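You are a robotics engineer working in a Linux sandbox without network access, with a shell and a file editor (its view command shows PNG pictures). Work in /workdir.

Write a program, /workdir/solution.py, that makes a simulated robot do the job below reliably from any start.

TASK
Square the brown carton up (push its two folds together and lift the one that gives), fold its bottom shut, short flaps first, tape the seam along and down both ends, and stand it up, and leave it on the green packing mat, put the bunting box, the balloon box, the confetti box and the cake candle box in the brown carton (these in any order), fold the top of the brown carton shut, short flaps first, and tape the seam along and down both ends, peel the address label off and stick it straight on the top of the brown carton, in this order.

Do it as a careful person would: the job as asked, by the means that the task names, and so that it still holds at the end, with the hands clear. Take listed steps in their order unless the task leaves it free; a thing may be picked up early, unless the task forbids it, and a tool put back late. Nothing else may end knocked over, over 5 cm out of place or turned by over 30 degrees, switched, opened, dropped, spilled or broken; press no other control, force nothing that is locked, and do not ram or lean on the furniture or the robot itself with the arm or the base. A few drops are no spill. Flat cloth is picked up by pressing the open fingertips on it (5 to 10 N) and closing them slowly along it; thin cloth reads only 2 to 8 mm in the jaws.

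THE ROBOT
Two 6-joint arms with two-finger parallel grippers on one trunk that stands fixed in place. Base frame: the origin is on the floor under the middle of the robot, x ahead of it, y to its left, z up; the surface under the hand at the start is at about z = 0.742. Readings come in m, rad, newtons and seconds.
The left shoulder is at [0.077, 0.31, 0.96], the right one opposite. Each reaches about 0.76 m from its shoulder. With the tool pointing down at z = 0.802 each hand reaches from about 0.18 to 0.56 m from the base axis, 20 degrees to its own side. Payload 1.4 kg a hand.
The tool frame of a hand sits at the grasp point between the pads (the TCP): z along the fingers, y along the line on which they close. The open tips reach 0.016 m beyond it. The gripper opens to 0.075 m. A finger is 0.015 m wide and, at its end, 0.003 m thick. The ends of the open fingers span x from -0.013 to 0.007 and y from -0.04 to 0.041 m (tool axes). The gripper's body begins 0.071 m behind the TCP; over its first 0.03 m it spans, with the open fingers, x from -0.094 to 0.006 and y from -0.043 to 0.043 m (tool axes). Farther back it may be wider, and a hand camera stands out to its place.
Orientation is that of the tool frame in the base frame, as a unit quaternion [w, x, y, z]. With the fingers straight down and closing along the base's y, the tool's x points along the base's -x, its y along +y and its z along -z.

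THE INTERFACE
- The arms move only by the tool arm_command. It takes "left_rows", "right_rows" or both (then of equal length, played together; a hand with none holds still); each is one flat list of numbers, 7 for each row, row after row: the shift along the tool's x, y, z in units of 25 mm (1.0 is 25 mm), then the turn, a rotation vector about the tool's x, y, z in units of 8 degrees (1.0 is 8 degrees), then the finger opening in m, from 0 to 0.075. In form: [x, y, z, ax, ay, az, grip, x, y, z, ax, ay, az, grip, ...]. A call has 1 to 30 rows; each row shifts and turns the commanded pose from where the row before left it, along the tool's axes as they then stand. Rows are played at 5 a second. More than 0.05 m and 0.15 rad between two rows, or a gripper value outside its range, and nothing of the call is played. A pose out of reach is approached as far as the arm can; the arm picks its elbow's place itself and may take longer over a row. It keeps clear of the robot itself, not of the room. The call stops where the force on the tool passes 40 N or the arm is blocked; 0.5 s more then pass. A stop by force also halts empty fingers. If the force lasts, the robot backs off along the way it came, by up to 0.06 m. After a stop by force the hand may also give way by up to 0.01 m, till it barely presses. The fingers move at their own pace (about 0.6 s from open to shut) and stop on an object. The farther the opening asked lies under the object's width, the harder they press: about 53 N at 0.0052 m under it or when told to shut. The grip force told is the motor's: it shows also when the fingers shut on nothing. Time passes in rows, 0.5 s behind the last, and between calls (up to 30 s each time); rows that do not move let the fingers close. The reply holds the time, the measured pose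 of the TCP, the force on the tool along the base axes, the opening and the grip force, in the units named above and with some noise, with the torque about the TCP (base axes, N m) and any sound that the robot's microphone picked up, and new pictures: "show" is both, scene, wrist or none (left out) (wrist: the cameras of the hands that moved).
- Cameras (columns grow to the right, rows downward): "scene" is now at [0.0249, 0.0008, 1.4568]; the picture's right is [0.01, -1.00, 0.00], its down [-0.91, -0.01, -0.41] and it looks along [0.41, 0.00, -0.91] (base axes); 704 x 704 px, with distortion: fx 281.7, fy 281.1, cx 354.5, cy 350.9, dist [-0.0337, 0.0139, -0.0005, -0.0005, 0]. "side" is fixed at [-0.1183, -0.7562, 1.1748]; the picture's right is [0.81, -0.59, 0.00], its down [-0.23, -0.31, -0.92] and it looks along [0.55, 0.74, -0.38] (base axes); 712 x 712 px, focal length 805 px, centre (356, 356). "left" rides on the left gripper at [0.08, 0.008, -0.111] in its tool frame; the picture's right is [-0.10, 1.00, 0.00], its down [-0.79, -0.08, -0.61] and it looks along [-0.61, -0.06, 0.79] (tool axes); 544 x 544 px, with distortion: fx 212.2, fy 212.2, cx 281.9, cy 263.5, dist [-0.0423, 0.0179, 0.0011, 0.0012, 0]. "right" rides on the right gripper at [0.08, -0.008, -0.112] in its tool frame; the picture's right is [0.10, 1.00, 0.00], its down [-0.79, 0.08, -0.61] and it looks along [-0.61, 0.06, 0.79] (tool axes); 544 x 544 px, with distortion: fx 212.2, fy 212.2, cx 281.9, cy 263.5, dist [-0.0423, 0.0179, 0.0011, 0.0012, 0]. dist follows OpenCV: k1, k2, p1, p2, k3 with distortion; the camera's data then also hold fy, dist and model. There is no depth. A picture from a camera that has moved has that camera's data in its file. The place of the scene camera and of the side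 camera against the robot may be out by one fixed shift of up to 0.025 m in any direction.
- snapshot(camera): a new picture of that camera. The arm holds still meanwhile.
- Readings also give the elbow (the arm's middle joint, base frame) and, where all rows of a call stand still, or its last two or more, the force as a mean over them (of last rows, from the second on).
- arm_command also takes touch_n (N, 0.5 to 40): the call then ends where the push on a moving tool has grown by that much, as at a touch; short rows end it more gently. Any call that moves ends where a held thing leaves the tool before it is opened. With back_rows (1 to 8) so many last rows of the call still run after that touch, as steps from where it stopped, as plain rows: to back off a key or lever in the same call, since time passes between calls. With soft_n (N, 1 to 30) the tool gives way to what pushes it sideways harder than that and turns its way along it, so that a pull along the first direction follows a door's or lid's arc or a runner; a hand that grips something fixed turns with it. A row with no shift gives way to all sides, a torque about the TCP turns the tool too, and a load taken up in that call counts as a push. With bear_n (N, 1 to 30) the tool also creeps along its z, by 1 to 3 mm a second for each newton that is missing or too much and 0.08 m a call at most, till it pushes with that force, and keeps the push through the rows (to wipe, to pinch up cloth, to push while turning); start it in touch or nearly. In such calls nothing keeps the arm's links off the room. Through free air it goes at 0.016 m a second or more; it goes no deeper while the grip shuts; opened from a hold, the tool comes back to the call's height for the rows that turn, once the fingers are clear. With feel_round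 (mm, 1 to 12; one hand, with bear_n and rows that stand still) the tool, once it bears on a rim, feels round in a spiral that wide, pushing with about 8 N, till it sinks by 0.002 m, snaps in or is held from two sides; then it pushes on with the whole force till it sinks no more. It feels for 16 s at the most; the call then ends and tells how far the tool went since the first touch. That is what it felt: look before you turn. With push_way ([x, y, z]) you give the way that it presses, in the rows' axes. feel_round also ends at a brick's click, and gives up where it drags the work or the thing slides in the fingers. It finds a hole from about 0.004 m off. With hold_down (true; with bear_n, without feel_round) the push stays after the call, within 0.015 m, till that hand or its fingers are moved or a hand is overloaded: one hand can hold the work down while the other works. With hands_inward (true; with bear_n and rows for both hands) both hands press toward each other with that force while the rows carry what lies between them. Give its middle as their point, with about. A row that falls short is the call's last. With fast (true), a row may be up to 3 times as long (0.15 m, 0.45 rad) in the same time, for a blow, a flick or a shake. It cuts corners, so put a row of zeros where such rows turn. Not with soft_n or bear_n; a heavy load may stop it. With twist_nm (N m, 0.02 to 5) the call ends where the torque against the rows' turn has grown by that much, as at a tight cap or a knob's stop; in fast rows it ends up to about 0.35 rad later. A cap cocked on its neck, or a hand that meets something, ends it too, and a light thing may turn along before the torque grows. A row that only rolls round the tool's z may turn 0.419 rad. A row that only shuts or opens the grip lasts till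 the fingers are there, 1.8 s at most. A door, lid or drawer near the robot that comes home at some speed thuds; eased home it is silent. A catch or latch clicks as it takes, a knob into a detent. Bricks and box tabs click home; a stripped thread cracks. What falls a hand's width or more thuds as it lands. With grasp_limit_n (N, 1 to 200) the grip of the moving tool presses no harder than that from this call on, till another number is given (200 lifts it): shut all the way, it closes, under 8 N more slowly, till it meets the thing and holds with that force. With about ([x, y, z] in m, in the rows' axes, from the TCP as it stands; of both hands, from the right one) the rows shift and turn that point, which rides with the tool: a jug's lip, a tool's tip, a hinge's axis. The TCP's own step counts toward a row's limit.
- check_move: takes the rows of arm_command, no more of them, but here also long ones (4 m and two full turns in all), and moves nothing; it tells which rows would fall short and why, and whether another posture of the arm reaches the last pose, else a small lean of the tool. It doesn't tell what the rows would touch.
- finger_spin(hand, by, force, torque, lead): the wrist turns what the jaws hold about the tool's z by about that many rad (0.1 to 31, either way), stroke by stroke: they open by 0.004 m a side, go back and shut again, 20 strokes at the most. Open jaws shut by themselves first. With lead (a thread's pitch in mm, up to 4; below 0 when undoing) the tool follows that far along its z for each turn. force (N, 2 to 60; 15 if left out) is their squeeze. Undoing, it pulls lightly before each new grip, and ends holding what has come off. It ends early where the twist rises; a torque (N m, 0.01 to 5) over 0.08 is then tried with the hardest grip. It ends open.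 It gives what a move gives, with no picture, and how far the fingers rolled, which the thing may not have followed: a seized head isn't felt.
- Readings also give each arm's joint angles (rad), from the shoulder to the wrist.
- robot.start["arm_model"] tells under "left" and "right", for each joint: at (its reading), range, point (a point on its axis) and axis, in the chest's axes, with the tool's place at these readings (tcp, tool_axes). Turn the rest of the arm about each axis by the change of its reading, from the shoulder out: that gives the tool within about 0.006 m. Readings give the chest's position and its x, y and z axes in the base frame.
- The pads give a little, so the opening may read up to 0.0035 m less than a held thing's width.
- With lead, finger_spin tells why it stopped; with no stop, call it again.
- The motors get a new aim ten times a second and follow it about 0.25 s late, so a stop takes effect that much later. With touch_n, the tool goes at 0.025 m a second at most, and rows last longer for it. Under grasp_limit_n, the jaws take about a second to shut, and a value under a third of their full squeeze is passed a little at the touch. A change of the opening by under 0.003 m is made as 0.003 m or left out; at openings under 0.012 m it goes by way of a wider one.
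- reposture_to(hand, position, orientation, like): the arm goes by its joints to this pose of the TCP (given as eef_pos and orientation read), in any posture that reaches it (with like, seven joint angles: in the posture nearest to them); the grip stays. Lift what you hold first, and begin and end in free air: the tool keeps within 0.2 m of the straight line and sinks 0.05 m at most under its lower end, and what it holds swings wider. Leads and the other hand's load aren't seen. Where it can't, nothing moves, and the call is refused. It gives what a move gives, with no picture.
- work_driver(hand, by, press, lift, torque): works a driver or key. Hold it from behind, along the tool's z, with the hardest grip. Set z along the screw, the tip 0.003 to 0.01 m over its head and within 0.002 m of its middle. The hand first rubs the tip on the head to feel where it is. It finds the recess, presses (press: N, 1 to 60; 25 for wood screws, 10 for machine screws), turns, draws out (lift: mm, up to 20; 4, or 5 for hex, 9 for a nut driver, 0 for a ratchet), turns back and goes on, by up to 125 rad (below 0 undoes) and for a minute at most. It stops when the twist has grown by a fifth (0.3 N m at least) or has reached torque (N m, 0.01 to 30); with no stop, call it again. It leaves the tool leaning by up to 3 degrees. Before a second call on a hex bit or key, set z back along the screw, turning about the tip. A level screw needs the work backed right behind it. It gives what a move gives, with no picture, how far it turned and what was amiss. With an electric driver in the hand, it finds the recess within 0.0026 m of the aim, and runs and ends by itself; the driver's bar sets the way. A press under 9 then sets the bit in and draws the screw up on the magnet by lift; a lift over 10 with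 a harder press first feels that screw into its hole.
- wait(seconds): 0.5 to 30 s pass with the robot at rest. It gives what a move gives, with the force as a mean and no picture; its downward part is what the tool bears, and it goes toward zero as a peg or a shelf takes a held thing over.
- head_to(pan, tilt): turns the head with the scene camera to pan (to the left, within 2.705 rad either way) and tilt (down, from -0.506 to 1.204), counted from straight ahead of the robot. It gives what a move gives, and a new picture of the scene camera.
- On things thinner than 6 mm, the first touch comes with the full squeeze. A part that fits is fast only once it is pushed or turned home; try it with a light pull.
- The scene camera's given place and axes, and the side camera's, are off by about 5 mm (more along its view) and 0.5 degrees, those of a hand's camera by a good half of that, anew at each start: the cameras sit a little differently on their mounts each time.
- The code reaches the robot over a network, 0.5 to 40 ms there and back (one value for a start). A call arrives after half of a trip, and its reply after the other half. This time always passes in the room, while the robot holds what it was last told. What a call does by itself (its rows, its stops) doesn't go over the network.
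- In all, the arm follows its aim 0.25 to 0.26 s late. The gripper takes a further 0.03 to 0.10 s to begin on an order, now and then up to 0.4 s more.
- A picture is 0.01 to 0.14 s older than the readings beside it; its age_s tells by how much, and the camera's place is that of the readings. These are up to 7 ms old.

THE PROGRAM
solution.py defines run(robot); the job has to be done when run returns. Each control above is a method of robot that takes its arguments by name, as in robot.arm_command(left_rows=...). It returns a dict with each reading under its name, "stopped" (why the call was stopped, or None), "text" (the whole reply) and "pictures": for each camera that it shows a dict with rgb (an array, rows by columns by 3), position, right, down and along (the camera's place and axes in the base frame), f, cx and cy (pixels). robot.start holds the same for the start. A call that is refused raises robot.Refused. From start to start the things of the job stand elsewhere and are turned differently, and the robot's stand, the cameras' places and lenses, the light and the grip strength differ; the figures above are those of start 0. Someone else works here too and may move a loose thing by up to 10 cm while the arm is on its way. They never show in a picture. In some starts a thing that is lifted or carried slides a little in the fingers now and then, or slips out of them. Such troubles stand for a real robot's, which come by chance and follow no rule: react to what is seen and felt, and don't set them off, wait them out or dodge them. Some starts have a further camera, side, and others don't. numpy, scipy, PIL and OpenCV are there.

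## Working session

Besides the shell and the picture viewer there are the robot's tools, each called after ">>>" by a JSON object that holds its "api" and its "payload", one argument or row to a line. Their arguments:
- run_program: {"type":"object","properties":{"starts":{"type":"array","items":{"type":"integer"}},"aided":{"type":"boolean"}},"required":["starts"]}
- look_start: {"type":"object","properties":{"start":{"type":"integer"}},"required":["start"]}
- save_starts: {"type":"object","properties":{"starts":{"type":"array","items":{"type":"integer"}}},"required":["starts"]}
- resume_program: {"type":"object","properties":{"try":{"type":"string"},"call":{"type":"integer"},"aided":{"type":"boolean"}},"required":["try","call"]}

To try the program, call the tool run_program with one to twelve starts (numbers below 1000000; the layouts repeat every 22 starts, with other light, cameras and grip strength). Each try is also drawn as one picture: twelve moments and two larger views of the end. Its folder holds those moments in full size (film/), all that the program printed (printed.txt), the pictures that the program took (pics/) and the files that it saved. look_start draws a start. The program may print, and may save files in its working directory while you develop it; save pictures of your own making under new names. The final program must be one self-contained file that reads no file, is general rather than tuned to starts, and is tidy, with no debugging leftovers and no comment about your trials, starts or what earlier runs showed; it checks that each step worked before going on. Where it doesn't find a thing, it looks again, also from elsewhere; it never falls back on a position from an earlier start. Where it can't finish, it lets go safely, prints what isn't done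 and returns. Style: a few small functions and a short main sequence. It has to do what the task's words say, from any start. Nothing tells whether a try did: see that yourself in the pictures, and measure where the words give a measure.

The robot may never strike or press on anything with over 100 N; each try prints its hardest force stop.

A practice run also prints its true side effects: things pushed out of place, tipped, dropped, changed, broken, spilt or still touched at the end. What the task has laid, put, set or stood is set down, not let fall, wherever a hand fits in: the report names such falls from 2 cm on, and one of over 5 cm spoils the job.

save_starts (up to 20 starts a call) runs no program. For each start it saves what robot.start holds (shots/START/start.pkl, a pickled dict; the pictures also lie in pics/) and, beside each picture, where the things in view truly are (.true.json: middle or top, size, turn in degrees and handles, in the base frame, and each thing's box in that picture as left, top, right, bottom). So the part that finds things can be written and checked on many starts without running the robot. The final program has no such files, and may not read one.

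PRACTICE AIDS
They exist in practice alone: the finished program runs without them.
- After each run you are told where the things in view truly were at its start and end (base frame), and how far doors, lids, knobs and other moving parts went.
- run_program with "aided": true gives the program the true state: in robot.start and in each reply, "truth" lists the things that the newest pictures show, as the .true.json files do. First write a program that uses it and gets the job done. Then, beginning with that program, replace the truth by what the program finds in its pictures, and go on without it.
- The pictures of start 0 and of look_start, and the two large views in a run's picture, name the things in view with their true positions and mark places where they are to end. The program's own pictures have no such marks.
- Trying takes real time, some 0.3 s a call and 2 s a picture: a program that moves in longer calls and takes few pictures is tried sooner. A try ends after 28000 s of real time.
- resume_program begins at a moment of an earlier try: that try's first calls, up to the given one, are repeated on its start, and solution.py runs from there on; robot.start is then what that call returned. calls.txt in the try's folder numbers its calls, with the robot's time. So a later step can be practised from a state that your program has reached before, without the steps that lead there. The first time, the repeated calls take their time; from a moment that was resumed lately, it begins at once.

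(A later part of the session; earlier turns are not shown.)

>>> {"api": "run_program", "payload": {
  "starts": [58,59,60,61,62,63,64,66,67,68,69,70]
}}

```text
start 58: the program ran to its end; ended at 1314 s after 534 calls; force stops 0; side effects: none; picture: runs/104_start58/film.png
truly, at the start (base frame, m): brown carton middle [0.466, 0.066, 0.744], turned -99.0 degrees; green packing mat top [0.485, 0.05, 0.742], turned -90.0 degrees; bunting box middle [0.396, 0.405, 0.755], turned -124.0 degrees; brown carton inside top [0.422, 0.073, 0.82], turned -99.0 degrees; balloon box middle [0.387, -0.247, 0.758], turned 121.0 degrees; confetti box middle [0.386, -0.353, 0.757], turned -24.0 degrees; cake candle box middle [0.561, 0.429, 0.751], turned -167.0 degrees; address label middle [0.704, 0.331, 0.816], turned -119.0 degrees; brown carton back bottom flap middle [0.354, -0.067, 0.753], turned to 0.0 degrees (shut 90.0, open 0.0); brown carton right bottom flap middle [0.353, -0.098, 0.746], turned to -0.0 degrees (shut 90.0, open 0.0); brown carton left bottom flap middle [0.387, 0.11, 0.75], turned to 0.0 degrees (shut 90.0, open 0.0); brown carton back wall middle [0.442, -0.082, 0.753], turned to 178.0 degrees (shut 90.0, open 0.0); brown carton front bottom flap middle [0.378, 0.081, 0.744], turned to 0.0 degrees (shut 90.0, open 0.0); brown carton left wall middle [0.471, 0.096, 0.75], turned to 2.0 degrees (shut 90.0, open 0.0); brown carton back top flap middle [0.529, -0.096, 0.753], turned to 0.0 degrees (shut 90.0, open 0.0); brown carton left top flap middle [0.554, 0.082, 0.75], turned to 0.0 degrees (shut 90.0, open 0.0)
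truly, at the end (base frame, m): brown carton middle [0.534, -0.021, 0.794], turned -75.0 degrees; green packing mat top [0.485, 0.05, 0.742], turned -90.0 degrees; bunting box middle [0.448, -0.094, 0.764], turned -164.0 degrees; brown carton inside top [0.46, -0.041, 0.75], turned -75.0 degrees; balloon box middle [0.487, 0.017, 0.767], turned -164.0 degrees; confetti box middle [0.42, 0.01, 0.767], turned 16.0 degrees; cake candle box middle [0.513, -0.08, 0.76], turned -161.0 degrees; address label middle [0.43, -0.058, 0.847], turned -163.0 degrees
truly, parts that move: brown carton back bottom flap turns from 90 (shut) to 0 (open) degrees: 0 at the start, -67.1 to 90.3 on the way, 90 at the end; brown carton right bottom flap turns from 90 (shut) to 0 (open) degrees: -0 at the start, -0 to 126.3 on the way, 89.7 at the end; brown carton left bottom flap turns from 90 (shut) to 0 (open) degrees: 0 at the start, 0 to 135.7 on the way, 89.7 at the end; brown carton back wall turns from 90 (shut) to 0 (open) degrees: 178 at the start, 45 to 178 on the way, 92.6 at the end; brown carton front bottom flap turns from 90 (shut) to 0 (open) degrees: 0 at the start, -1.4 to 90.3 on the way, 90 at the end; brown carton left wall turns from 90 (shut) to 0 (open) degrees: 2 at the start, 2 to 88 on the way, 87.4 at the end; brown carton back top flap turns from 90 (shut) to 0 (open) degrees: 0 at the start, -33.2 to 90.3 on the way, 90.3 at the end; brown carton left top flap turns from 90 (shut) to 0 (open) degrees: 0 at the start, -0.1 to 131.6 on the way, 90 at the end

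start 59: the program ran to its end; ended at 1420 s after 582 calls; force stops 0; side effects: none; picture: runs/104_start59/film.png
truly, at the start (base frame, m): brown carton middle [0.512, 0.117, 0.744], turned -122.0 degrees; green packing mat top [0.485, 0.05, 0.742], turned -90.0 degrees; bunting box middle [0.383, 0.353, 0.755], turned -53.0 degrees; brown carton inside top [0.474, 0.141, 0.82], turned -122.0 degrees; balloon box middle [0.394, -0.223, 0.758], turned -117.0 degrees; confetti box middle [0.405, -0.345, 0.757], turned 170.0 degrees; cake candle box middle [0.509, 0.333, 0.751], turned -150.0 degrees; address label middle [0.698, 0.319, 0.816], turned -67.0 degrees; brown carton right bottom flap middle [0.344, 0.01, 0.746], turned to -0.0 degrees (shut 90.0, open 0.0); brown carton back bottom flap middle [0.357, 0.038, 0.753], turned to 0.0 degrees (shut 90.0, open 0.0); brown carton back wall middle [0.432, -0.01, 0.753], turned to 178.0 degrees (shut 90.0, open 0.0); brown carton left bottom flap middle [0.456, 0.188, 0.75], turned to 0.0 degrees (shut 90.0, open 0.0); brown carton front bottom flap middle [0.437, 0.164, 0.744], turned to 0.0 degrees (shut 90.0, open 0.0); brown carton back top flap middle [0.507, -0.057, 0.753], turned to 0.0 degrees (shut 90.0, open 0.0); brown carton left wall middle [0.528, 0.143, 0.75], turned to 2.0 degrees (shut 90.0, open 0.0); brown carton left top flap middle [0.6, 0.097, 0.75], turned to 0.0 degrees (shut 90.0, open 0.0)
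truly, at the end (base frame, m): brown carton middle [0.538, -0.022, 0.794], turned -76.0 degrees; green packing mat top [0.485, 0.05, 0.742], turned -90.0 degrees; bunting box middle [0.448, -0.094, 0.764], turned -165.0 degrees; brown carton inside top [0.463, -0.041, 0.75], turned -76.0 degrees; balloon box middle [0.49, 0.016, 0.767], turned 12.0 degrees; confetti box middle [0.425, 0.006, 0.767], turned -167.0 degrees; cake candle box middle [0.514, -0.083, 0.76], turned -162.0 degrees; address label middle [0.698, 0.319, 0.816], turned -67.0 degrees
truly, parts that move: brown carton right bottom flap turns from 90 (shut) to 0 (open) degrees: -0 at the start, -0 to 123.5 on the way, 89.7 at the end; brown carton back bottom flap turns from 90 (shut) to 0 (open) degrees: 0 at the start, -63.7 to 90.3 on the way, 90 at the end; brown carton back wall turns from 90 (shut) to 0 (open) degrees: 178 at the start, 45 to 178 on the way, 92.2 at the end; brown carton left bottom flap turns from 90 (shut) to 0 (open) degrees: 0 at the start, 0 to 134 on the way, 89.7 at the end; brown carton front bottom flap turns from 90 (shut) to 0 (open) degrees: 0 at the start, -2.8 to 90.4 on the way, 90 at the end; brown carton back top flap turns from 90 (shut) to 0 (open) degrees: 0 at the start, -33.2 to 90.3 on the way, 53 at the end; brown carton left wall turns from 90 (shut) to 0 (open) degrees: 2 at the start, 2 to 124.8 on the way, 87.8 at the end; brown carton left top flap turns from 90 (shut) to 0 (open) degrees: 0 at the start, -0.2 to 133 on the way, 88.7 at the end
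the balloon box has moved: looking again
a move was stopped: looking again
a move was stopped: looking again
there is no room for the right hand: looking again
there is no room for the right hand: looking again
there is no room for the right hand: looking again
there is no room for the right hand: looking again
there is no room for the right hand: looking again
there is no room for the right hand: looking again
there is no room for the right hand: looking again
there is no room for the right hand: looking again
there is no room for the right hand: looking again
there is no room for the right hand: looking again
there is no room for the right hand: looking again
there is no room for the right hand: looking again
there is no room for the right hand: looking again
there is no room for the right hand: looking again
there is no room for the right hand: looking again
there is no room for the right hand: looking again
there is no room for the right hand: looking again
there is no room for the right hand: looking again
there is no room for the right hand: looking again
Stopped, because too many tries. Not done: closing and taping its top; sticking the label on; putting the gun back.

start 60: the program ran to its end; ended at 1304 s after 536 calls; force stops 0; side effects: none; picture: runs/104_start60/film.png
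truly, at the start (base frame, m): brown carton middle [0.479, -0.101, 0.744], turned -97.0 degrees; green packing mat top [0.485, -0.1, 0.742], turned -90.0 degrees; bunting box middle [0.418, 0.316, 0.755], turned 7.0 degrees; brown carton inside top [0.435, -0.095, 0.82], turned -97.0 degrees; balloon box middle [0.412, -0.391, 0.758], turned -73.0 degrees; confetti box middle [0.437, -0.481, 0.757], turned 177.0 degrees; cake candle box middle [0.473, 0.133, 0.753], turned 28.0 degrees; address label middle [0.664, 0.203, 0.816], turned -88.0 degrees; brown carton back bottom flap middle [0.373, -0.239, 0.753], turned to 0.0 degrees (shut 90.0, open 0.0); brown carton right bottom flap middle [0.373, -0.269, 0.746], turned to -0.0 degrees (shut 90.0, open 0.0); brown carton front bottom flap middle [0.391, -0.09, 0.744], turned to 0.0 degrees (shut 90.0, open 0.0); brown carton left bottom flap middle [0.399, -0.06, 0.75], turned to 0.0 degrees (shut 90.0, open 0.0); brown carton back wall middle [0.461, -0.25, 0.753], turned to 178.0 degrees (shut 90.0, open 0.0); brown carton left wall middle [0.483, -0.071, 0.75], turned to 2.0 degrees (shut 90.0, open 0.0); brown carton back top flap middle [0.549, -0.261, 0.753], turned to 0.0 degrees (shut 90.0, open 0.0); brown carton front top flap middle [0.567, -0.112, 0.744], turned to 0.0 degrees (shut 90.0, open 0.0)
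truly, at the end (base frame, m): brown carton middle [0.531, -0.031, 0.794], turned -75.0 degrees; green packing mat top [0.485, -0.1, 0.742], turned -90.0 degrees; bunting box middle [0.444, -0.105, 0.764], turned 16.0 degrees; brown carton inside top [0.457, -0.05, 0.75], turned -75.0 degrees; balloon box middle [0.483, 0.003, 0.767], turned 13.0 degrees; confetti box middle [0.417, -0.006, 0.767], turned 13.0 degrees; cake candle box middle [0.513, -0.094, 0.76], turned -161.0 degrees; address label middle [0.431, -0.062, 0.847], turned -165.0 degrees
truly, parts that move: brown carton back bottom flap turns from 90 (shut) to 0 (open) degrees: 0 at the start, -69.9 to 90.3 on the way, 90 at the end; brown carton right bottom flap turns from 90 (shut) to 0 (open) degrees: -0 at the start, -0 to 124.6 on the way, 89.7 at the end; brown carton front bottom flap turns from 90 (shut) to 0 (open) degrees: 0 at the start, -1.9 to 90.3 on the way, 90 at the end; brown carton left bottom flap turns from 90 (shut) to 0 (open) degrees: 0 at the start, 0 to 132.1 on the way, 89.7 at the end; brown carton back wall turns from 90 (shut) to 0 (open) degrees: 178 at the start, 45 to 178 on the way, 92.6 at the end; brown carton left wall turns from 90 (shut) to 0 (open) degrees: 2 at the start, 2 to 87.4 on the way, 87.4 at the end; brown carton back top flap turns from 90 (shut) to 0 (open) degrees: 0 at the start, -32.4 to 90.4 on the way, 90.3 at the end; brown carton front top flap turns from 90 (shut) to 0 (open) degrees: 0 at the start, -42.6 to 90.3 on the way, 90.2 at the end
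a move was stopped: looking again

start 61: the program ran to its end; ended at 1594 s after 669 calls; force stops 0; side effects: none; picture: runs/104_start61/film.png
truly, at the start (base frame, m): brown carton middle [0.546, 0.187, 0.744], turned -90.0 degrees; green packing mat top [0.485, 0.1, 0.742], turned -90.0 degrees; bunting box middle [0.423, 0.453, 0.755], turned 89.0 degrees; brown carton inside top [0.501, 0.187, 0.82], turned -90.0 degrees; balloon box middle [0.364, -0.168, 0.758], turned -145.0 degrees; confetti box middle [0.395, -0.278, 0.757], turned 14.0 degrees; cake candle box middle [0.375, 0.36, 0.751], turned -85.0 degrees; address label middle [0.605, 0.421, 0.816], turned -100.0 degrees; brown carton back bottom flap middle [0.458, 0.036, 0.753], turned to 0.0 degrees (shut 90.0, open 0.0); brown carton right bottom flap middle [0.462, 0.006, 0.746], turned to -0.0 degrees (shut 90.0, open 0.0); brown carton left bottom flap middle [0.46, 0.216, 0.75], turned to 0.0 degrees (shut 90.0, open 0.0); brown carton front bottom flap middle [0.457, 0.186, 0.744], turned to 0.0 degrees (shut 90.0, open 0.0); brown carton left wall middle [0.545, 0.217, 0.75], turned to 2.0 degrees (shut 90.0, open 0.0); label feeder middle [0.631, 0.416, 0.777], turned -100.0 degrees; brown carton back wall middle [0.547, 0.037, 0.753], turned to 178.0 degrees (shut 90.0, open 0.0); brown carton left top flap middle [0.63, 0.218, 0.75], turned to 0.0 degrees (shut 90.0, open 0.0)
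truly, at the end (base frame, m): brown carton middle [0.541, 0.02, 0.794], turned -76.0 degrees; green packing mat top [0.485, 0.1, 0.742], turned -90.0 degrees; bunting box middle [0.45, -0.047, 0.764], turned 15.0 degrees; brown carton inside top [0.466, 0.001, 0.75], turned -76.0 degrees; balloon box middle [0.496, 0.06, 0.767], turned 14.0 degrees; confetti box middle [0.43, 0.051, 0.767], turned -166.0 degrees; cake candle box middle [0.517, -0.041, 0.76], turned -164.0 degrees; address label middle [0.433, -0.008, 0.847], turned -164.0 degrees
truly, parts that move: brown carton back bottom flap turns from 90 (shut) to 0 (open) degrees: 0 at the start, -72.7 to 90.3 on the way, 90 at the end; brown carton right bottom flap turns from 90 (shut) to 0 (open) degrees: -0 at the start, -0 to 125 on the way, 89.7 at the end; brown carton left bottom flap turns from 90 (shut) to 0 (open) degrees: 0 at the start, 0 to 136.4 on the way, 89.7 at the end; brown carton front bottom flap turns from 90 (shut) to 0 (open) degrees: 0 at the start, -0.9 to 90.3 on the way, 90 at the end; brown carton left wall turns from 90 (shut) to 0 (open) degrees: 2 at the start, 2 to 88 on the way, 87.4 at the end; brown carton back wall turns from 90 (shut) to 0 (open) degrees: 178 at the start, 45 to 178 on the way, 92.6 at the end; brown carton left top flap turns from 90 (shut) to 0 (open) degrees: 0 at the start, -0.1 to 130.4 on the way, 89.9 at the end; brown carton front top flap turns from 90 (shut) to 0 (open) degrees: 0 at the start, -39.8 to 90.3 on the way, 90.2 at the end
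a move was stopped: looking again
the gun has slid in the fingers: looking again

start 62: the program ran to its end; ended at 1311 s after 537 calls; force stops 0; side effects: none; picture: runs/104_start62/film.png
truly, at the start (base frame, m): brown carton middle [0.413, -0.004, 0.744], turned -1.0 degrees; green packing mat top [0.435, 0.0, 0.742], turned -90.0 degrees; bunting box middle [0.44, 0.447, 0.755], turned 96.0 degrees; brown carton inside top [0.413, -0.049, 0.82], turned -1.0 degrees; balloon box middle [0.337, -0.312, 0.758], turned 85.0 degrees; confetti box middle [0.334, -0.422, 0.757], turned -65.0 degrees; cake candle box middle [0.357, 0.327, 0.751], turned 117.0 degrees; address label middle [0.569, 0.35, 0.816], turned -94.0 degrees; brown carton left bottom flap middle [0.382, -0.088, 0.75], turned to 0.0 degrees (shut 90.0, open 0.0); brown carton front bottom flap middle [0.412, -0.093, 0.744], turned to 0.0 degrees (shut 90.0, open 0.0); brown carton left wall middle [0.383, -0.004, 0.75], turned to 2.0 degrees (shut 90.0, open 0.0); brown carton left top flap middle [0.384, 0.081, 0.75], turned to 0.0 degrees (shut 90.0, open 0.0); brown carton front top flap middle [0.415, 0.085, 0.744], turned to 0.0 degrees (shut 90.0, open 0.0); brown carton back bottom flap middle [0.562, -0.095, 0.753], turned to 0.0 degrees (shut 90.0, open 0.0); brown carton back wall middle [0.563, -0.006, 0.753], turned to 178.0 degrees (shut 90.0, open 0.0); brown carton back top flap middle [0.565, 0.083, 0.753], turned to 0.0 degrees (shut 90.0, open 0.0)
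truly, at the end (base frame, m): brown carton middle [0.533, -0.029, 0.794], turned -76.0 degrees; green packing mat top [0.435, 0.0, 0.742], turned -90.0 degrees; bunting box middle [0.444, -0.102, 0.764], turned 16.0 degrees; brown carton inside top [0.458, -0.048, 0.75], turned -76.0 degrees; balloon box middle [0.49, 0.012, 0.767], turned -168.0 degrees; confetti box middle [0.422, 0.001, 0.767], turned 12.0 degrees; cake candle box middle [0.514, -0.087, 0.76], turned 18.0 degrees; address label middle [0.425, -0.062, 0.847], turned -166.0 degrees
truly, parts that move: brown carton left bottom flap turns from 90 (shut) to 0 (open) degrees: 0 at the start, 0 to 129.5 on the way, 89.7 at the end; brown carton front bottom flap turns from 90 (shut) to 0 (open) degrees: 0 at the start, -3.8 to 90.3 on the way, 90 at the end; brown carton left wall turns from 90 (shut) to 0 (open) degrees: 2 at the start, 2 to 88.5 on the way, 87.4 at the end; brown carton left top flap turns from 90 (shut) to 0 (open) degrees: 0 at the start, -0.1 to 126.2 on the way, 90 at the end; brown carton front top flap turns from 90 (shut) to 0 (open) degrees: 0 at the start, -38.1 to 90.3 on the way, 90.2 at the end; brown carton back bottom flap turns from 90 (shut) to 0 (open) degrees: 0 at the start, -66.2 to 90.3 on the way, 90 at the end; brown carton back wall turns from 90 (shut) to 0 (open) degrees: 178 at the start, 45 to 178 on the way, 92.6 at the end; brown carton back top flap turns from 90 (shut) to 0 (open) degrees: 0 at the start, -32.5 to 90.3 on the way, 90.3 at the end

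start 63: the program ran to its end; ended at 771 s after 440 calls; force stops 0; side effects: none; picture: runs/104_start63/film.png
truly, at the start (base frame, m): brown carton middle [0.428, -0.014, 0.744], turned -46.0 degrees; green packing mat top [0.435, -0.05, 0.742], turned -90.0 degrees; bunting box middle [0.416, 0.255, 0.755], turned 160.0 degrees; brown carton inside top [0.396, -0.045, 0.82], turned -46.0 degrees; balloon box middle [0.318, -0.299, 0.759], turned 32.0 degrees; confetti box middle [0.347, -0.484, 0.757], turned 10.0 degrees; cake candle box middle [0.31, 0.316, 0.751], turned -127.0 degrees; address label middle [0.581, 0.296, 0.816], turned -109.0 degrees; brown carton left bottom flap middle [0.346, -0.051, 0.75], turned to 0.0 degrees (shut 90.0, open 0.0); brown carton front bottom flap middle [0.364, -0.076, 0.744], turned to 0.0 degrees (shut 90.0, open 0.0); brown carton back bottom flap middle [0.467, -0.184, 0.753], turned to 0.0 degrees (shut 90.0, open 0.0); brown carton left wall middle [0.407, 0.008, 0.75], turned to 2.0 degrees (shut 90.0, open 0.0); brown carton right bottom flap middle [0.491, -0.203, 0.746], turned to -0.0 degrees (shut 90.0, open 0.0); brown carton back wall middle [0.532, -0.123, 0.753], turned to 178.0 degrees (shut 90.0, open 0.0); brown carton left top flap middle [0.469, 0.066, 0.75], turned to 0.0 degrees (shut 90.0, open 0.0); brown carton front top flap middle [0.492, 0.047, 0.744], turned to 0.0 degrees (shut 90.0, open 0.0)
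truly, at the end (base frame, m): brown carton middle [0.396, -0.068, 0.868], turned -76.0 degrees; green packing mat top [0.435, -0.05, 0.742], turned -90.0 degrees; bunting box middle [0.423, 0.328, 0.755], turned -180.0 degrees; brown carton inside top [0.471, -0.049, 0.913], turned -76.0 degrees; balloon box middle [0.326, -0.597, 0.758], turned 89.0 degrees; confetti box middle [0.347, -0.484, 0.757], turned 10.0 degrees; cake candle box middle [0.31, 0.316, 0.751], turned -127.0 degrees; address label middle [0.581, 0.296, 0.816], turned -109.0 degrees; red tape gun middle [0.594, -0.421, 0.789], turned 116.0 degrees
truly, parts that move: brown carton left bottom flap turns from 90 (shut) to 0 (open) degrees: 0 at the start, 0 to 132.2 on the way, 88.8 at the end; brown carton front bottom flap turns from 90 (shut) to 0 (open) degrees: 0 at the start, -2.5 to 90.3 on the way, 53 at the end; brown carton back bottom flap turns from 90 (shut) to 0 (open) degrees: 0 at the start, -64.9 to 90.3 on the way, 53.1 at the end; brown carton left wall turns from 90 (shut) to 0 (open) degrees: 2 at the start, 2 to 135 on the way, 87.4 at the end; brown carton right bottom flap turns from 90 (shut) to 0 (open) degrees: -0 at the start, -0 to 125 on the way, 88.8 at the end; brown carton back wall turns from 90 (shut) to 0 (open) degrees: 178 at the start, 45 to 178 on the way, 92.6 at the end; brown carton left top flap turns from 90 (shut) to 0 (open) degrees: 0 at the start, -0.1 to 0 on the way, -0.1 at the end; brown carton front top flap turns from 90 (shut) to 0 (open) degrees: 0 at the start, -0.3 to 2.9 on the way, 1.9 at the end
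a move was stopped: looking again
the gun doesn't show: looking again
the gun doesn't show: looking again
the gun doesn't show: looking again
the gun doesn't show: looking again
the gun doesn't show: looking again
the gun doesn't show: looking again
the gun doesn't show: looking again
the gun doesn't show: looking again
the gun doesn't show: looking again
the gun doesn't show: looking again
the gun doesn't show: looking again
the gun doesn't show: looking again
the gun doesn't show: looking again
the gun doesn't show: looking again
the gun doesn't show: looking again
the gun doesn't show: looking again
the gun doesn't show: looking again
the gun doesn't show: looking again
Stopped, because too many tries. Not done: closing and taping its bottom; standing it up on the mat; putting the boxes in; closing and taping its top; sticking the label on; putting the gun back.

start 64: the program ran to its end; ended at 1255 s after 513 calls; force stops 0; side effects: none; picture: runs/104_start64/film.png
truly, at the start (base frame, m): brown carton middle [0.5, 0.034, 0.744], turned -100.0 degrees; green packing mat top [0.485, 0.0, 0.742], turned -90.0 degrees; bunting box middle [0.458, 0.395, 0.755], turned 149.0 degrees; brown carton inside top [0.456, 0.042, 0.82], turned -100.0 degrees; balloon box middle [0.328, -0.268, 0.758], turned 11.0 degrees; confetti box middle [0.378, -0.389, 0.757], turned -134.0 degrees; cake candle box middle [0.347, 0.3, 0.751], turned -82.0 degrees; address label middle [0.576, 0.301, 0.816], turned -88.0 degrees; brown carton back bottom flap middle [0.385, -0.098, 0.753], turned to 0.0 degrees (shut 90.0, open 0.0); brown carton right bottom flap middle [0.384, -0.128, 0.746], turned to -0.0 degrees (shut 90.0, open 0.0); brown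 carton left bottom flap middle [0.422, 0.079, 0.75], turned to 0.0 degrees (shut 90.0, open 0.0); brown carton front bottom flap middle [0.412, 0.05, 0.744], turned to 0.0 degrees (shut 90.0, open 0.0); brown carton back wall middle [0.473, -0.114, 0.753], turned to 178.0 degrees (shut 90.0, open 0.0); brown carton left wall middle [0.505, 0.063, 0.75], turned to 2.0 degrees (shut 90.0, open 0.0); label feeder middle [0.602, 0.302, 0.777], turned -88.0 degrees; brown carton back top flap middle [0.56, -0.13, 0.753], turned to 0.0 degrees (shut 90.0, open 0.0)
truly, at the end (base frame, m): brown carton middle [0.539, -0.026, 0.794], turned -73.0 degrees; green packing mat top [0.485, 0.0, 0.742], turned -90.0 degrees; bunting box middle [0.453, -0.105, 0.764], turned 19.0 degrees; brown carton inside top [0.465, -0.048, 0.75], turned -73.0 degrees; balloon box middle [0.491, 0.008, 0.767], turned -162.0 degrees; confetti box middle [0.426, -0.007, 0.767], turned 17.0 degrees; cake candle box middle [0.516, -0.094, 0.76], turned -160.0 degrees; address label middle [0.436, -0.067, 0.847], turned -163.0 degrees
truly, parts that move: brown carton back bottom flap turns from 90 (shut) to 0 (open) degrees: 0 at the start, -68.9 to 90.3 on the way, 90 at the end; brown carton right bottom flap turns from 90 (shut) to 0 (open) degrees: -0 at the start, -0 to 125.7 on the way, 89.7 at the end; brown carton left bottom flap turns from 90 (shut) to 0 (open) degrees: 0 at the start, 0 to 126.8 on the way, 89.7 at the end; brown carton front bottom flap turns from 90 (shut) to 0 (open) degrees: 0 at the start, -1.5 to 90.3 on the way, 90 at the end; brown carton back wall turns from 90 (shut) to 0 (open) degrees: 178 at the start, 45 to 178 on the way, 92.6 at the end; brown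 carton left wall turns from 90 (shut) to 0 (open) degrees: 2 at the start, 2 to 135 on the way, 87.4 at the end; brown carton back top flap turns from 90 (shut) to 0 (open) degrees: 0 at the start, -32.4 to 90.3 on the way, 90.3 at the end; brown carton left top flap turns from 90 (shut) to 0 (open) degrees: 0 at the start, -0.1 to 129.8 on the way, 90 at the end

start 66: the program ran to its end; ended at 807 s after 471 calls; force stops 1, the hardest at 40 N; side effects: none; picture: runs/104_start66/film.png
truly, at the start (base frame, m): brown carton middle [0.422, -0.05, 0.744], turned -65.0 degrees; green packing mat top [0.435, -0.05, 0.742], turned -90.0 degrees; bunting box middle [0.388, 0.4, 0.755], turned 133.0 degrees; brown carton inside top [0.382, -0.069, 0.82], turned -65.0 degrees; balloon box middle [0.3, -0.303, 0.759], turned 137.0 degrees; confetti box middle [0.323, -0.421, 0.757], turned 43.0 degrees; cake candle box middle [0.39, 0.204, 0.751], turned -85.0 degrees; address label middle [0.647, 0.21, 0.816], turned -52.0 degrees; brown carton left bottom flap middle [0.333, -0.059, 0.75], turned to 0.0 degrees (shut 90.0, open 0.0); brown carton front bottom flap middle [0.342, -0.087, 0.744], turned to 0.0 degrees (shut 90.0, open 0.0); brown carton back bottom flap middle [0.405, -0.223, 0.753], turned to 0.0 degrees (shut 90.0, open 0.0); brown carton left wall middle [0.41, -0.023, 0.75], turned to 2.0 degrees (shut 90.0, open 0.0); brown carton back wall middle [0.486, -0.186, 0.753], turned to 178.0 degrees (shut 90.0, open 0.0); brown carton left top flap middle [0.487, 0.013, 0.75], turned to 0.0 degrees (shut 90.0, open 0.0); brown carton front top flap middle [0.503, -0.012, 0.744], turned to 0.0 degrees (shut 90.0, open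 0.0); brown carton back top flap middle [0.566, -0.148, 0.753], turned to 0.0 degrees (shut 90.0, open 0.0)
truly, at the end (base frame, m): brown carton middle [0.399, -0.068, 0.868], turned -74.0 degrees; green packing mat top [0.435, -0.05, 0.742], turned -90.0 degrees; bunting box middle [0.388, 0.4, 0.755], turned 133.0 degrees; brown carton inside top [0.473, -0.048, 0.913], turned -74.0 degrees; balloon box middle [0.306, -0.528, 0.758], turned 90.0 degrees; confetti box middle [0.315, -0.422, 0.757], turned 37.0 degrees; cake candle box middle [0.384, 0.276, 0.751], turned -90.0 degrees; address label middle [0.647, 0.21, 0.816], turned -52.0 degrees; red tape gun middle [0.407, -0.447, 0.767], turned 109.0 degrees
truly, parts that move: brown carton left bottom flap turns from 90 (shut) to 0 (open) degrees: 0 at the start, 0 to 131.5 on the way, 88.4 at the end; brown carton front bottom flap turns from 90 (shut) to 0 (open) degrees: 0 at the start, -1.5 to 90.3 on the way, 52.9 at the end; brown carton back bottom flap turns from 90 (shut) to 0 (open) degrees: 0 at the start, -69 to 90.3 on the way, 53 at the end; brown carton left wall turns from 90 (shut) to 0 (open) degrees: 2 at the start, 2 to 135 on the way, 88.2 at the end; brown carton back wall turns from 90 (shut) to 0 (open) degrees: 178 at the start, 45 to 178 on the way, 91.8 at the end; brown carton left top flap turns from 90 (shut) to 0 (open) degrees: 0 at the start, 0 to 0 on the way, -0 at the end; brown carton front top flap turns from 90 (shut) to 0 (open) degrees: 0 at the start, 0 to 3.9 on the way, 2.2 at the end; brown carton back top flap turns from 90 (shut) to 0 (open) degrees: 0 at the start, 0 to 2 on the way, 0.6 at the end
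a move was stopped: looking again
a move was stopped: looking again
a move was stopped: looking again
the gun doesn't show: looking again
the gun doesn't show: looking again
the gun doesn't show: looking again
the gun doesn't show: looking again
the gun doesn't show: looking again
the gun doesn't show: looking again
the gun doesn't show: looking again
the gun doesn't show: looking again
the gun doesn't show: looking again
the gun doesn't show: looking again
the gun doesn't show: looking again
the gun doesn't show: looking again
the gun doesn't show: looking again
the gun doesn't show: looking again
the gun doesn't show: looking again
the gun doesn't show: looking again
the gun doesn't show: looking again
the gun doesn't show: looking again
the gun doesn't show: looking again
Stopped, because too many tries. Not done: closing and taping its bottom; standing it up on the mat; putting the boxes in; closing and taping its top; sticking the label on; putting the gun back.

start 67: the program ran to its end; ended at 1396 s after 579 calls; force stops 0; side effects: none; picture: runs/104_start67/film.png
truly, at the start (base frame, m): brown carton middle [0.467, 0.039, 0.744], turned -58.0 degrees; green packing mat top [0.485, 0.0, 0.742], turned -90.0 degrees; bunting box middle [0.349, 0.441, 0.755], turned -11.0 degrees; brown carton inside top [0.429, 0.015, 0.82], turned -58.0 degrees; balloon box middle [0.385, -0.303, 0.758], turned 75.0 degrees; confetti box middle [0.4, -0.411, 0.757], turned 112.0 degrees; cake candle box middle [0.435, 0.296, 0.751], turned -22.0 degrees; address label middle [0.622, 0.313, 0.816], turned -90.0 degrees; brown carton left bottom flap middle [0.379, 0.019, 0.75], turned to 0.0 degrees (shut 90.0, open 0.0); brown carton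 front bottom flap middle [0.392, -0.008, 0.744], turned to 0.0 degrees (shut 90.0, open 0.0); brown carton back bottom flap middle [0.471, -0.136, 0.753], turned to 0.0 degrees (shut 90.0, open 0.0); brown carton left wall middle [0.451, 0.064, 0.75], turned to 2.0 degrees (shut 90.0, open 0.0); brown carton back wall middle [0.546, -0.089, 0.753], turned to 178.0 degrees (shut 90.0, open 0.0); brown carton left top flap middle [0.523, 0.109, 0.75], turned to 0.0 degrees (shut 90.0, open 0.0); brown carton front top flap middle [0.542, 0.086, 0.744], turned to 0.0 degrees (shut 90.0, open 0.0); brown carton back top flap middle [0.622, -0.042, 0.753], turned to 0.0 degrees (shut 90.0, open 0.0)
truly, at the end (base frame, m): brown carton middle [0.548, -0.03, 0.794], turned -74.0 degrees; green packing mat top [0.485, 0.0, 0.742], turned -90.0 degrees; bunting box middle [0.461, -0.103, 0.764], turned -162.0 degrees; brown carton inside top [0.474, -0.052, 0.75], turned -74.0 degrees; balloon box middle [0.495, 0.012, 0.767], turned -162.0 degrees; confetti box middle [0.433, -0.002, 0.767], turned -167.0 degrees; cake candle box middle [0.528, -0.093, 0.76], turned -159.0 degrees; address label middle [0.443, -0.065, 0.847], turned -165.0 degrees
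truly, parts that move: brown carton left bottom flap turns from 90 (shut) to 0 (open) degrees: 0 at the start, 0 to 129.3 on the way, 89.7 at the end; brown carton front bottom flap turns from 90 (shut) to 0 (open) degrees: 0 at the start, -2.1 to 90.3 on the way, 90 at the end; brown carton back bottom flap turns from 90 (shut) to 0 (open) degrees: 0 at the start, -65.1 to 90.3 on the way, 90 at the end; brown carton left wall turns from 90 (shut) to 0 (open) degrees: 2 at the start, 2 to 135 on the way, 87.4 at the end; brown carton back wall turns from 90 (shut) to 0 (open) degrees: 178 at the start, 45 to 178 on the way, 92.6 at the end; brown carton left top flap turns from 90 (shut) to 0 (open) degrees: 0 at the start, -0.3 to 130.3 on the way, 90 at the end; brown carton front top flap turns from 90 (shut) to 0 (open) degrees: 0 at the start, -37.5 to 90.3 on the way, 90.2 at the end; brown carton back top flap turns from 90 (shut) to 0 (open) degrees: 0 at the start, -32.7 to 90.3 on the way, 90.3 at the end
a move was stopped: looking again

start 68: the program ran to its end; ended at 1311 s after 538 calls; force stops 0; side effects: none; picture: runs/104_start68/film.png
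truly, at the start (base frame, m): brown carton middle [0.522, 0.045, 0.744], turned -110.0 degrees; green packing mat top [0.485, 0.0, 0.742], turned -90.0 degrees; bunting box middle [0.385, 0.276, 0.755], turned -79.0 degrees; brown carton inside top [0.48, 0.061, 0.82], turned -110.0 degrees; balloon box middle [0.341, -0.3, 0.758], turned 180.0 degrees; confetti box middle [0.34, -0.44, 0.757], turned 169.0 degrees; cake candle box middle [0.539, 0.306, 0.751], turned 71.0 degrees; address label middle [0.678, 0.318, 0.816], turned -56.0 degrees; brown carton back bottom flap middle [0.386, -0.065, 0.753], turned to 0.0 degrees (shut 90.0, open 0.0); brown carton right bottom flap middle [0.379, -0.094, 0.746], turned to -0.0 degrees (shut 90.0, open 0.0); brown carton back wall middle [0.469, -0.096, 0.753], turned to 178.0 degrees (shut 90.0, open 0.0); brown carton front bottom flap middle [0.438, 0.076, 0.744], turned to 0.0 degrees (shut 90.0, open 0.0); brown carton left bottom flap middle [0.452, 0.103, 0.75], turned to 0.0 degrees (shut 90.0, open 0.0); brown carton back top flap middle [0.553, -0.126, 0.753], turned to 0.0 degrees (shut 90.0, open 0.0); brown carton left wall middle [0.532, 0.073, 0.75], turned to 2.0 degrees (shut 90.0, open 0.0); brown carton front top flap middle [0.605, 0.014, 0.744], turned to 0.0 degrees (shut 90.0, open 0.0)
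truly, at the end (base frame, m): brown carton middle [0.544, -0.028, 0.794], turned -75.0 degrees; green packing mat top [0.485, 0.0, 0.742], turned -90.0 degrees; bunting box middle [0.457, -0.097, 0.764], turned -164.0 degrees; brown carton inside top [0.47, -0.048, 0.75], turned -75.0 degrees; balloon box middle [0.494, 0.013, 0.767], turned 15.0 degrees; confetti box middle [0.428, 0.001, 0.767], turned 15.0 degrees; cake candle box middle [0.525, -0.088, 0.76], turned 20.0 degrees; address label middle [0.441, -0.061, 0.847], turned -165.0 degrees
truly, parts that move: brown carton back bottom flap turns from 90 (shut) to 0 (open) degrees: 0 at the start, -66.5 to 90.3 on the way, 90 at the end; brown carton right bottom flap turns from 90 (shut) to 0 (open) degrees: -0 at the start, -0 to 125.2 on the way, 89.7 at the end; brown carton back wall turns from 90 (shut) to 0 (open) degrees: 178 at the start, 45 to 178 on the way, 92.6 at the end; brown carton front bottom flap turns from 90 (shut) to 0 (open) degrees: 0 at the start, -1.5 to 90.3 on the way, 90 at the end; brown carton left bottom flap turns from 90 (shut) to 0 (open) degrees: 0 at the start, 0 to 130.7 on the way, 89.7 at the end; brown carton back top flap turns from 90 (shut) to 0 (open) degrees: 0 at the start, -32.5 to 90.4 on the way, 90.3 at the end; brown carton left wall turns from 90 (shut) to 0 (open) degrees: 2 at the start, 2 to 87.4 on the way, 87.4 at the end; brown carton front top flap turns from 90 (shut) to 0 (open) degrees: 0 at the start, -38.9 to 90.3 on the way, 90.2 at the end
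the balloon box has moved: looking again

start 69: the program ran to its end; ended at 507 s after 207 calls; force stops 0; side effects: none; picture: runs/104_start69/film.png
truly, at the start (base frame, m): brown carton middle [0.448, 0.086, 0.744], turned -63.0 degrees; green packing mat top [0.435, 0.1, 0.742], turned -90.0 degrees; bunting box middle [0.426, 0.36, 0.756], turned -153.0 degrees; brown carton inside top [0.408, 0.066, 0.82], turned -63.0 degrees; balloon box middle [0.351, -0.224, 0.758], turned 168.0 degrees; confetti box middle [0.337, -0.373, 0.757], turned -120.0 degrees; cake candle box middle [0.457, 0.517, 0.751], turned -14.0 degrees; address label middle [0.562, 0.404, 0.816], turned -77.0 degrees; brown carton front bottom flap middle [0.368, 0.046, 0.744], turned to 0.0 degrees (shut 90.0, open 0.0); brown carton left bottom flap middle [0.358, 0.075, 0.75], turned to 0.0 degrees (shut 90.0, open 0.0); brown carton back bottom flap middle [0.435, -0.088, 0.753], turned to 0.0 degrees (shut 90.0, open 0.0); brown carton left wall middle [0.434, 0.113, 0.75], turned to 2.0 degrees (shut 90.0, open 0.0); brown carton left top flap middle [0.51, 0.151, 0.75], turned to 0.0 degrees (shut 90.0, open 0.0); brown carton back wall middle [0.515, -0.048, 0.753], turned to 178.0 degrees (shut 90.0, open 0.0); brown carton front top flap middle [0.527, 0.125, 0.744], turned to 0.0 degrees (shut 90.0, open 0.0); label feeder middle [0.588, 0.41, 0.777], turned -77.0 degrees
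truly, at the end (base frame, m): brown carton middle [0.466, 0.205, 0.744], turned -137.0 degrees; green packing mat top [0.435, 0.1, 0.742], turned -90.0 degrees; bunting box middle [0.425, 0.4, 0.755], turned -91.0 degrees; brown carton inside top [0.436, 0.237, 0.82], turned -137.0 degrees; balloon box middle [0.346, -0.474, 0.758], turned 91.0 degrees; confetti box middle [0.337, -0.373, 0.757], turned -120.0 degrees; cake candle box middle [0.457, 0.517, 0.751], turned -14.0 degrees; address label middle [0.562, 0.404, 0.816], turned -77.0 degrees; brown carton back bottom flap middle [0.387, 0.244, 0.915], turned to -33.1 degrees (shut 90.0, open 0.0); brown carton left bottom flap middle [0.476, 0.329, 0.82], turned to -1.3 degrees (shut 90.0, open 0.0); brown carton right bottom flap middle [0.318, 0.182, 0.818], turned to -1.3 degrees (shut 90.0, open 0.0); brown carton front bottom flap middle [0.406, 0.27, 0.744], turned to 0.2 degrees (shut 90.0, open 0.0); brown carton back wall middle [0.443, 0.183, 0.894], turned to 102.2 degrees (shut 90.0, open 0.0); brown carton left wall middle [0.533, 0.267, 0.819], turned to 77.8 degrees (shut 90.0, open 0.0)
truly, parts that move: brown carton front bottom flap turns from 90 (shut) to 0 (open) degrees: 0 at the start, 0 to 0.2 on the way, 0.2 at the end; brown carton left bottom flap turns from 90 (shut) to 0 (open) degrees: 0 at the start, -1.3 to 0 on the way, -1.3 at the end; brown carton back bottom flap turns from 90 (shut) to 0 (open) degrees: 0 at the start, -70.6 to 0.1 on the way, -33.1 at the end; brown carton left wall turns from 90 (shut) to 0 (open) degrees: 2 at the start, 2 to 77.8 on the way, 77.8 at the end; brown carton left top flap turns from 90 (shut) to 0 (open) degrees: 0 at the start, 0 to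 0 on the way, 0 at the end; brown carton back wall turns from 90 (shut) to 0 (open) degrees: 178 at the start, 45 to 178 on the way, 102.2 at the end; brown carton front top flap turns from 90 (shut) to 0 (open) degrees: 0 at the start, 0 to 1.3 on the way, 1.3 at the end; brown carton back top flap turns from 90 (shut) to 0 (open) degrees: 0 at the start, 0 to 0 on the way, 0 at the end
a move fell short: looking again
a move fell short: looking again
a move fell short: looking again
a move fell short: looking again
a move fell short: looking again
a move fell short: looking again
a move fell short: looking again
Stopped, because the carton doesn't show as it should. Not done: squaring the carton up; closing and taping its bottom; standing it up on the mat; putting the boxes in; closing and taping its top; sticking the label on; putting the gun back.

start 70: the program ran to its end; ended at 1210 s after 522 calls; force stops 0; side effects: none; picture: runs/104_start70/film.png
truly, at the start (base frame, m): brown carton middle [0.532, 0.178, 0.744], turned -97.0 degrees; green packing mat top [0.585, 0.1, 0.742], turned -90.0 degrees; bunting box middle [0.55, 0.485, 0.755], turned 19.0 degrees; brown carton inside top [0.487, 0.183, 0.82], turned -97.0 degrees; balloon box middle [0.475, -0.213, 0.758], turned -8.0 degrees; confetti box middle [0.5, -0.325, 0.757], turned 167.0 degrees; cake candle box middle [0.6, 0.356, 0.751], turned -72.0 degrees; address label middle [0.778, 0.402, 0.816], turned -127.0 degrees
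truly, at the end (base frame, m): brown carton middle [0.388, -0.088, 0.866], turned -75.0 degrees; green packing mat top [0.585, 0.1, 0.742], turned -90.0 degrees; bunting box middle [0.526, 0.474, 0.755], turned 19.0 degrees; balloon box middle [0.428, -0.281, 0.758], turned -85.0 degrees; confetti box middle [0.614, -0.327, 0.757], turned 46.0 degrees; cake candle box middle [0.633, 0.473, 0.751], turned -45.0 degrees; address label middle [0.778, 0.402, 0.816], turned -127.0 degrees; red tape gun middle [0.542, -0.421, 0.769], turned -84.0 degrees
truly, parts that move: brown carton left bottom flap turns from 90 (shut) to 0 (open) degrees: 0 at the start, -2 to 129.2 on the way, 88.8 at the end; brown carton left wall turns from 90 (shut) to 0 (open) degrees: 2 at the start, 2 to 131.4 on the way, 87.4 at the end; brown carton front bottom flap turns from 90 (shut) to 0 (open) degrees: 0 at the start, -4 to 90.3 on the way, 53 at the end; brown carton left top flap turns from 90 (shut) to 0 (open) degrees: 0 at the start, -0.2 to 0 on the way, -0.1 at the end; brown carton front top flap turns from 90 (shut) to 0 (open) degrees: 0 at the start, -13.6 to 1.5 on the way, -2.8 at the end; brown carton back wall turns from 90 (shut) to 0 (open) degrees: 178 at the start, 45 to 178 on the way, 92.6 at the end; brown carton back bottom flap turns from 90 (shut) to 0 (open) degrees: 0 at the start, -67.8 to 90.3 on the way, 53.1 at the end; brown carton back top flap turns from 90 (shut) to 0 (open) degrees: 0 at the start, -2.2 to 3.9 on the way, 0.9 at the end
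the gun has slid in the fingers: looking again
the gun has slid in the fingers: looking again
there is no room for the right hand: looking again
there is no room for the right hand: looking again
the gun has slid in the fingers: looking again
there is no room for the right hand: looking again
there is no room for the right hand: looking again
Stopped, because too many tries. Not done: closing and taping its bottom; standing it up on the mat; putting the boxes in; closing and taping its top; sticking the label on; putting the gun back.
```

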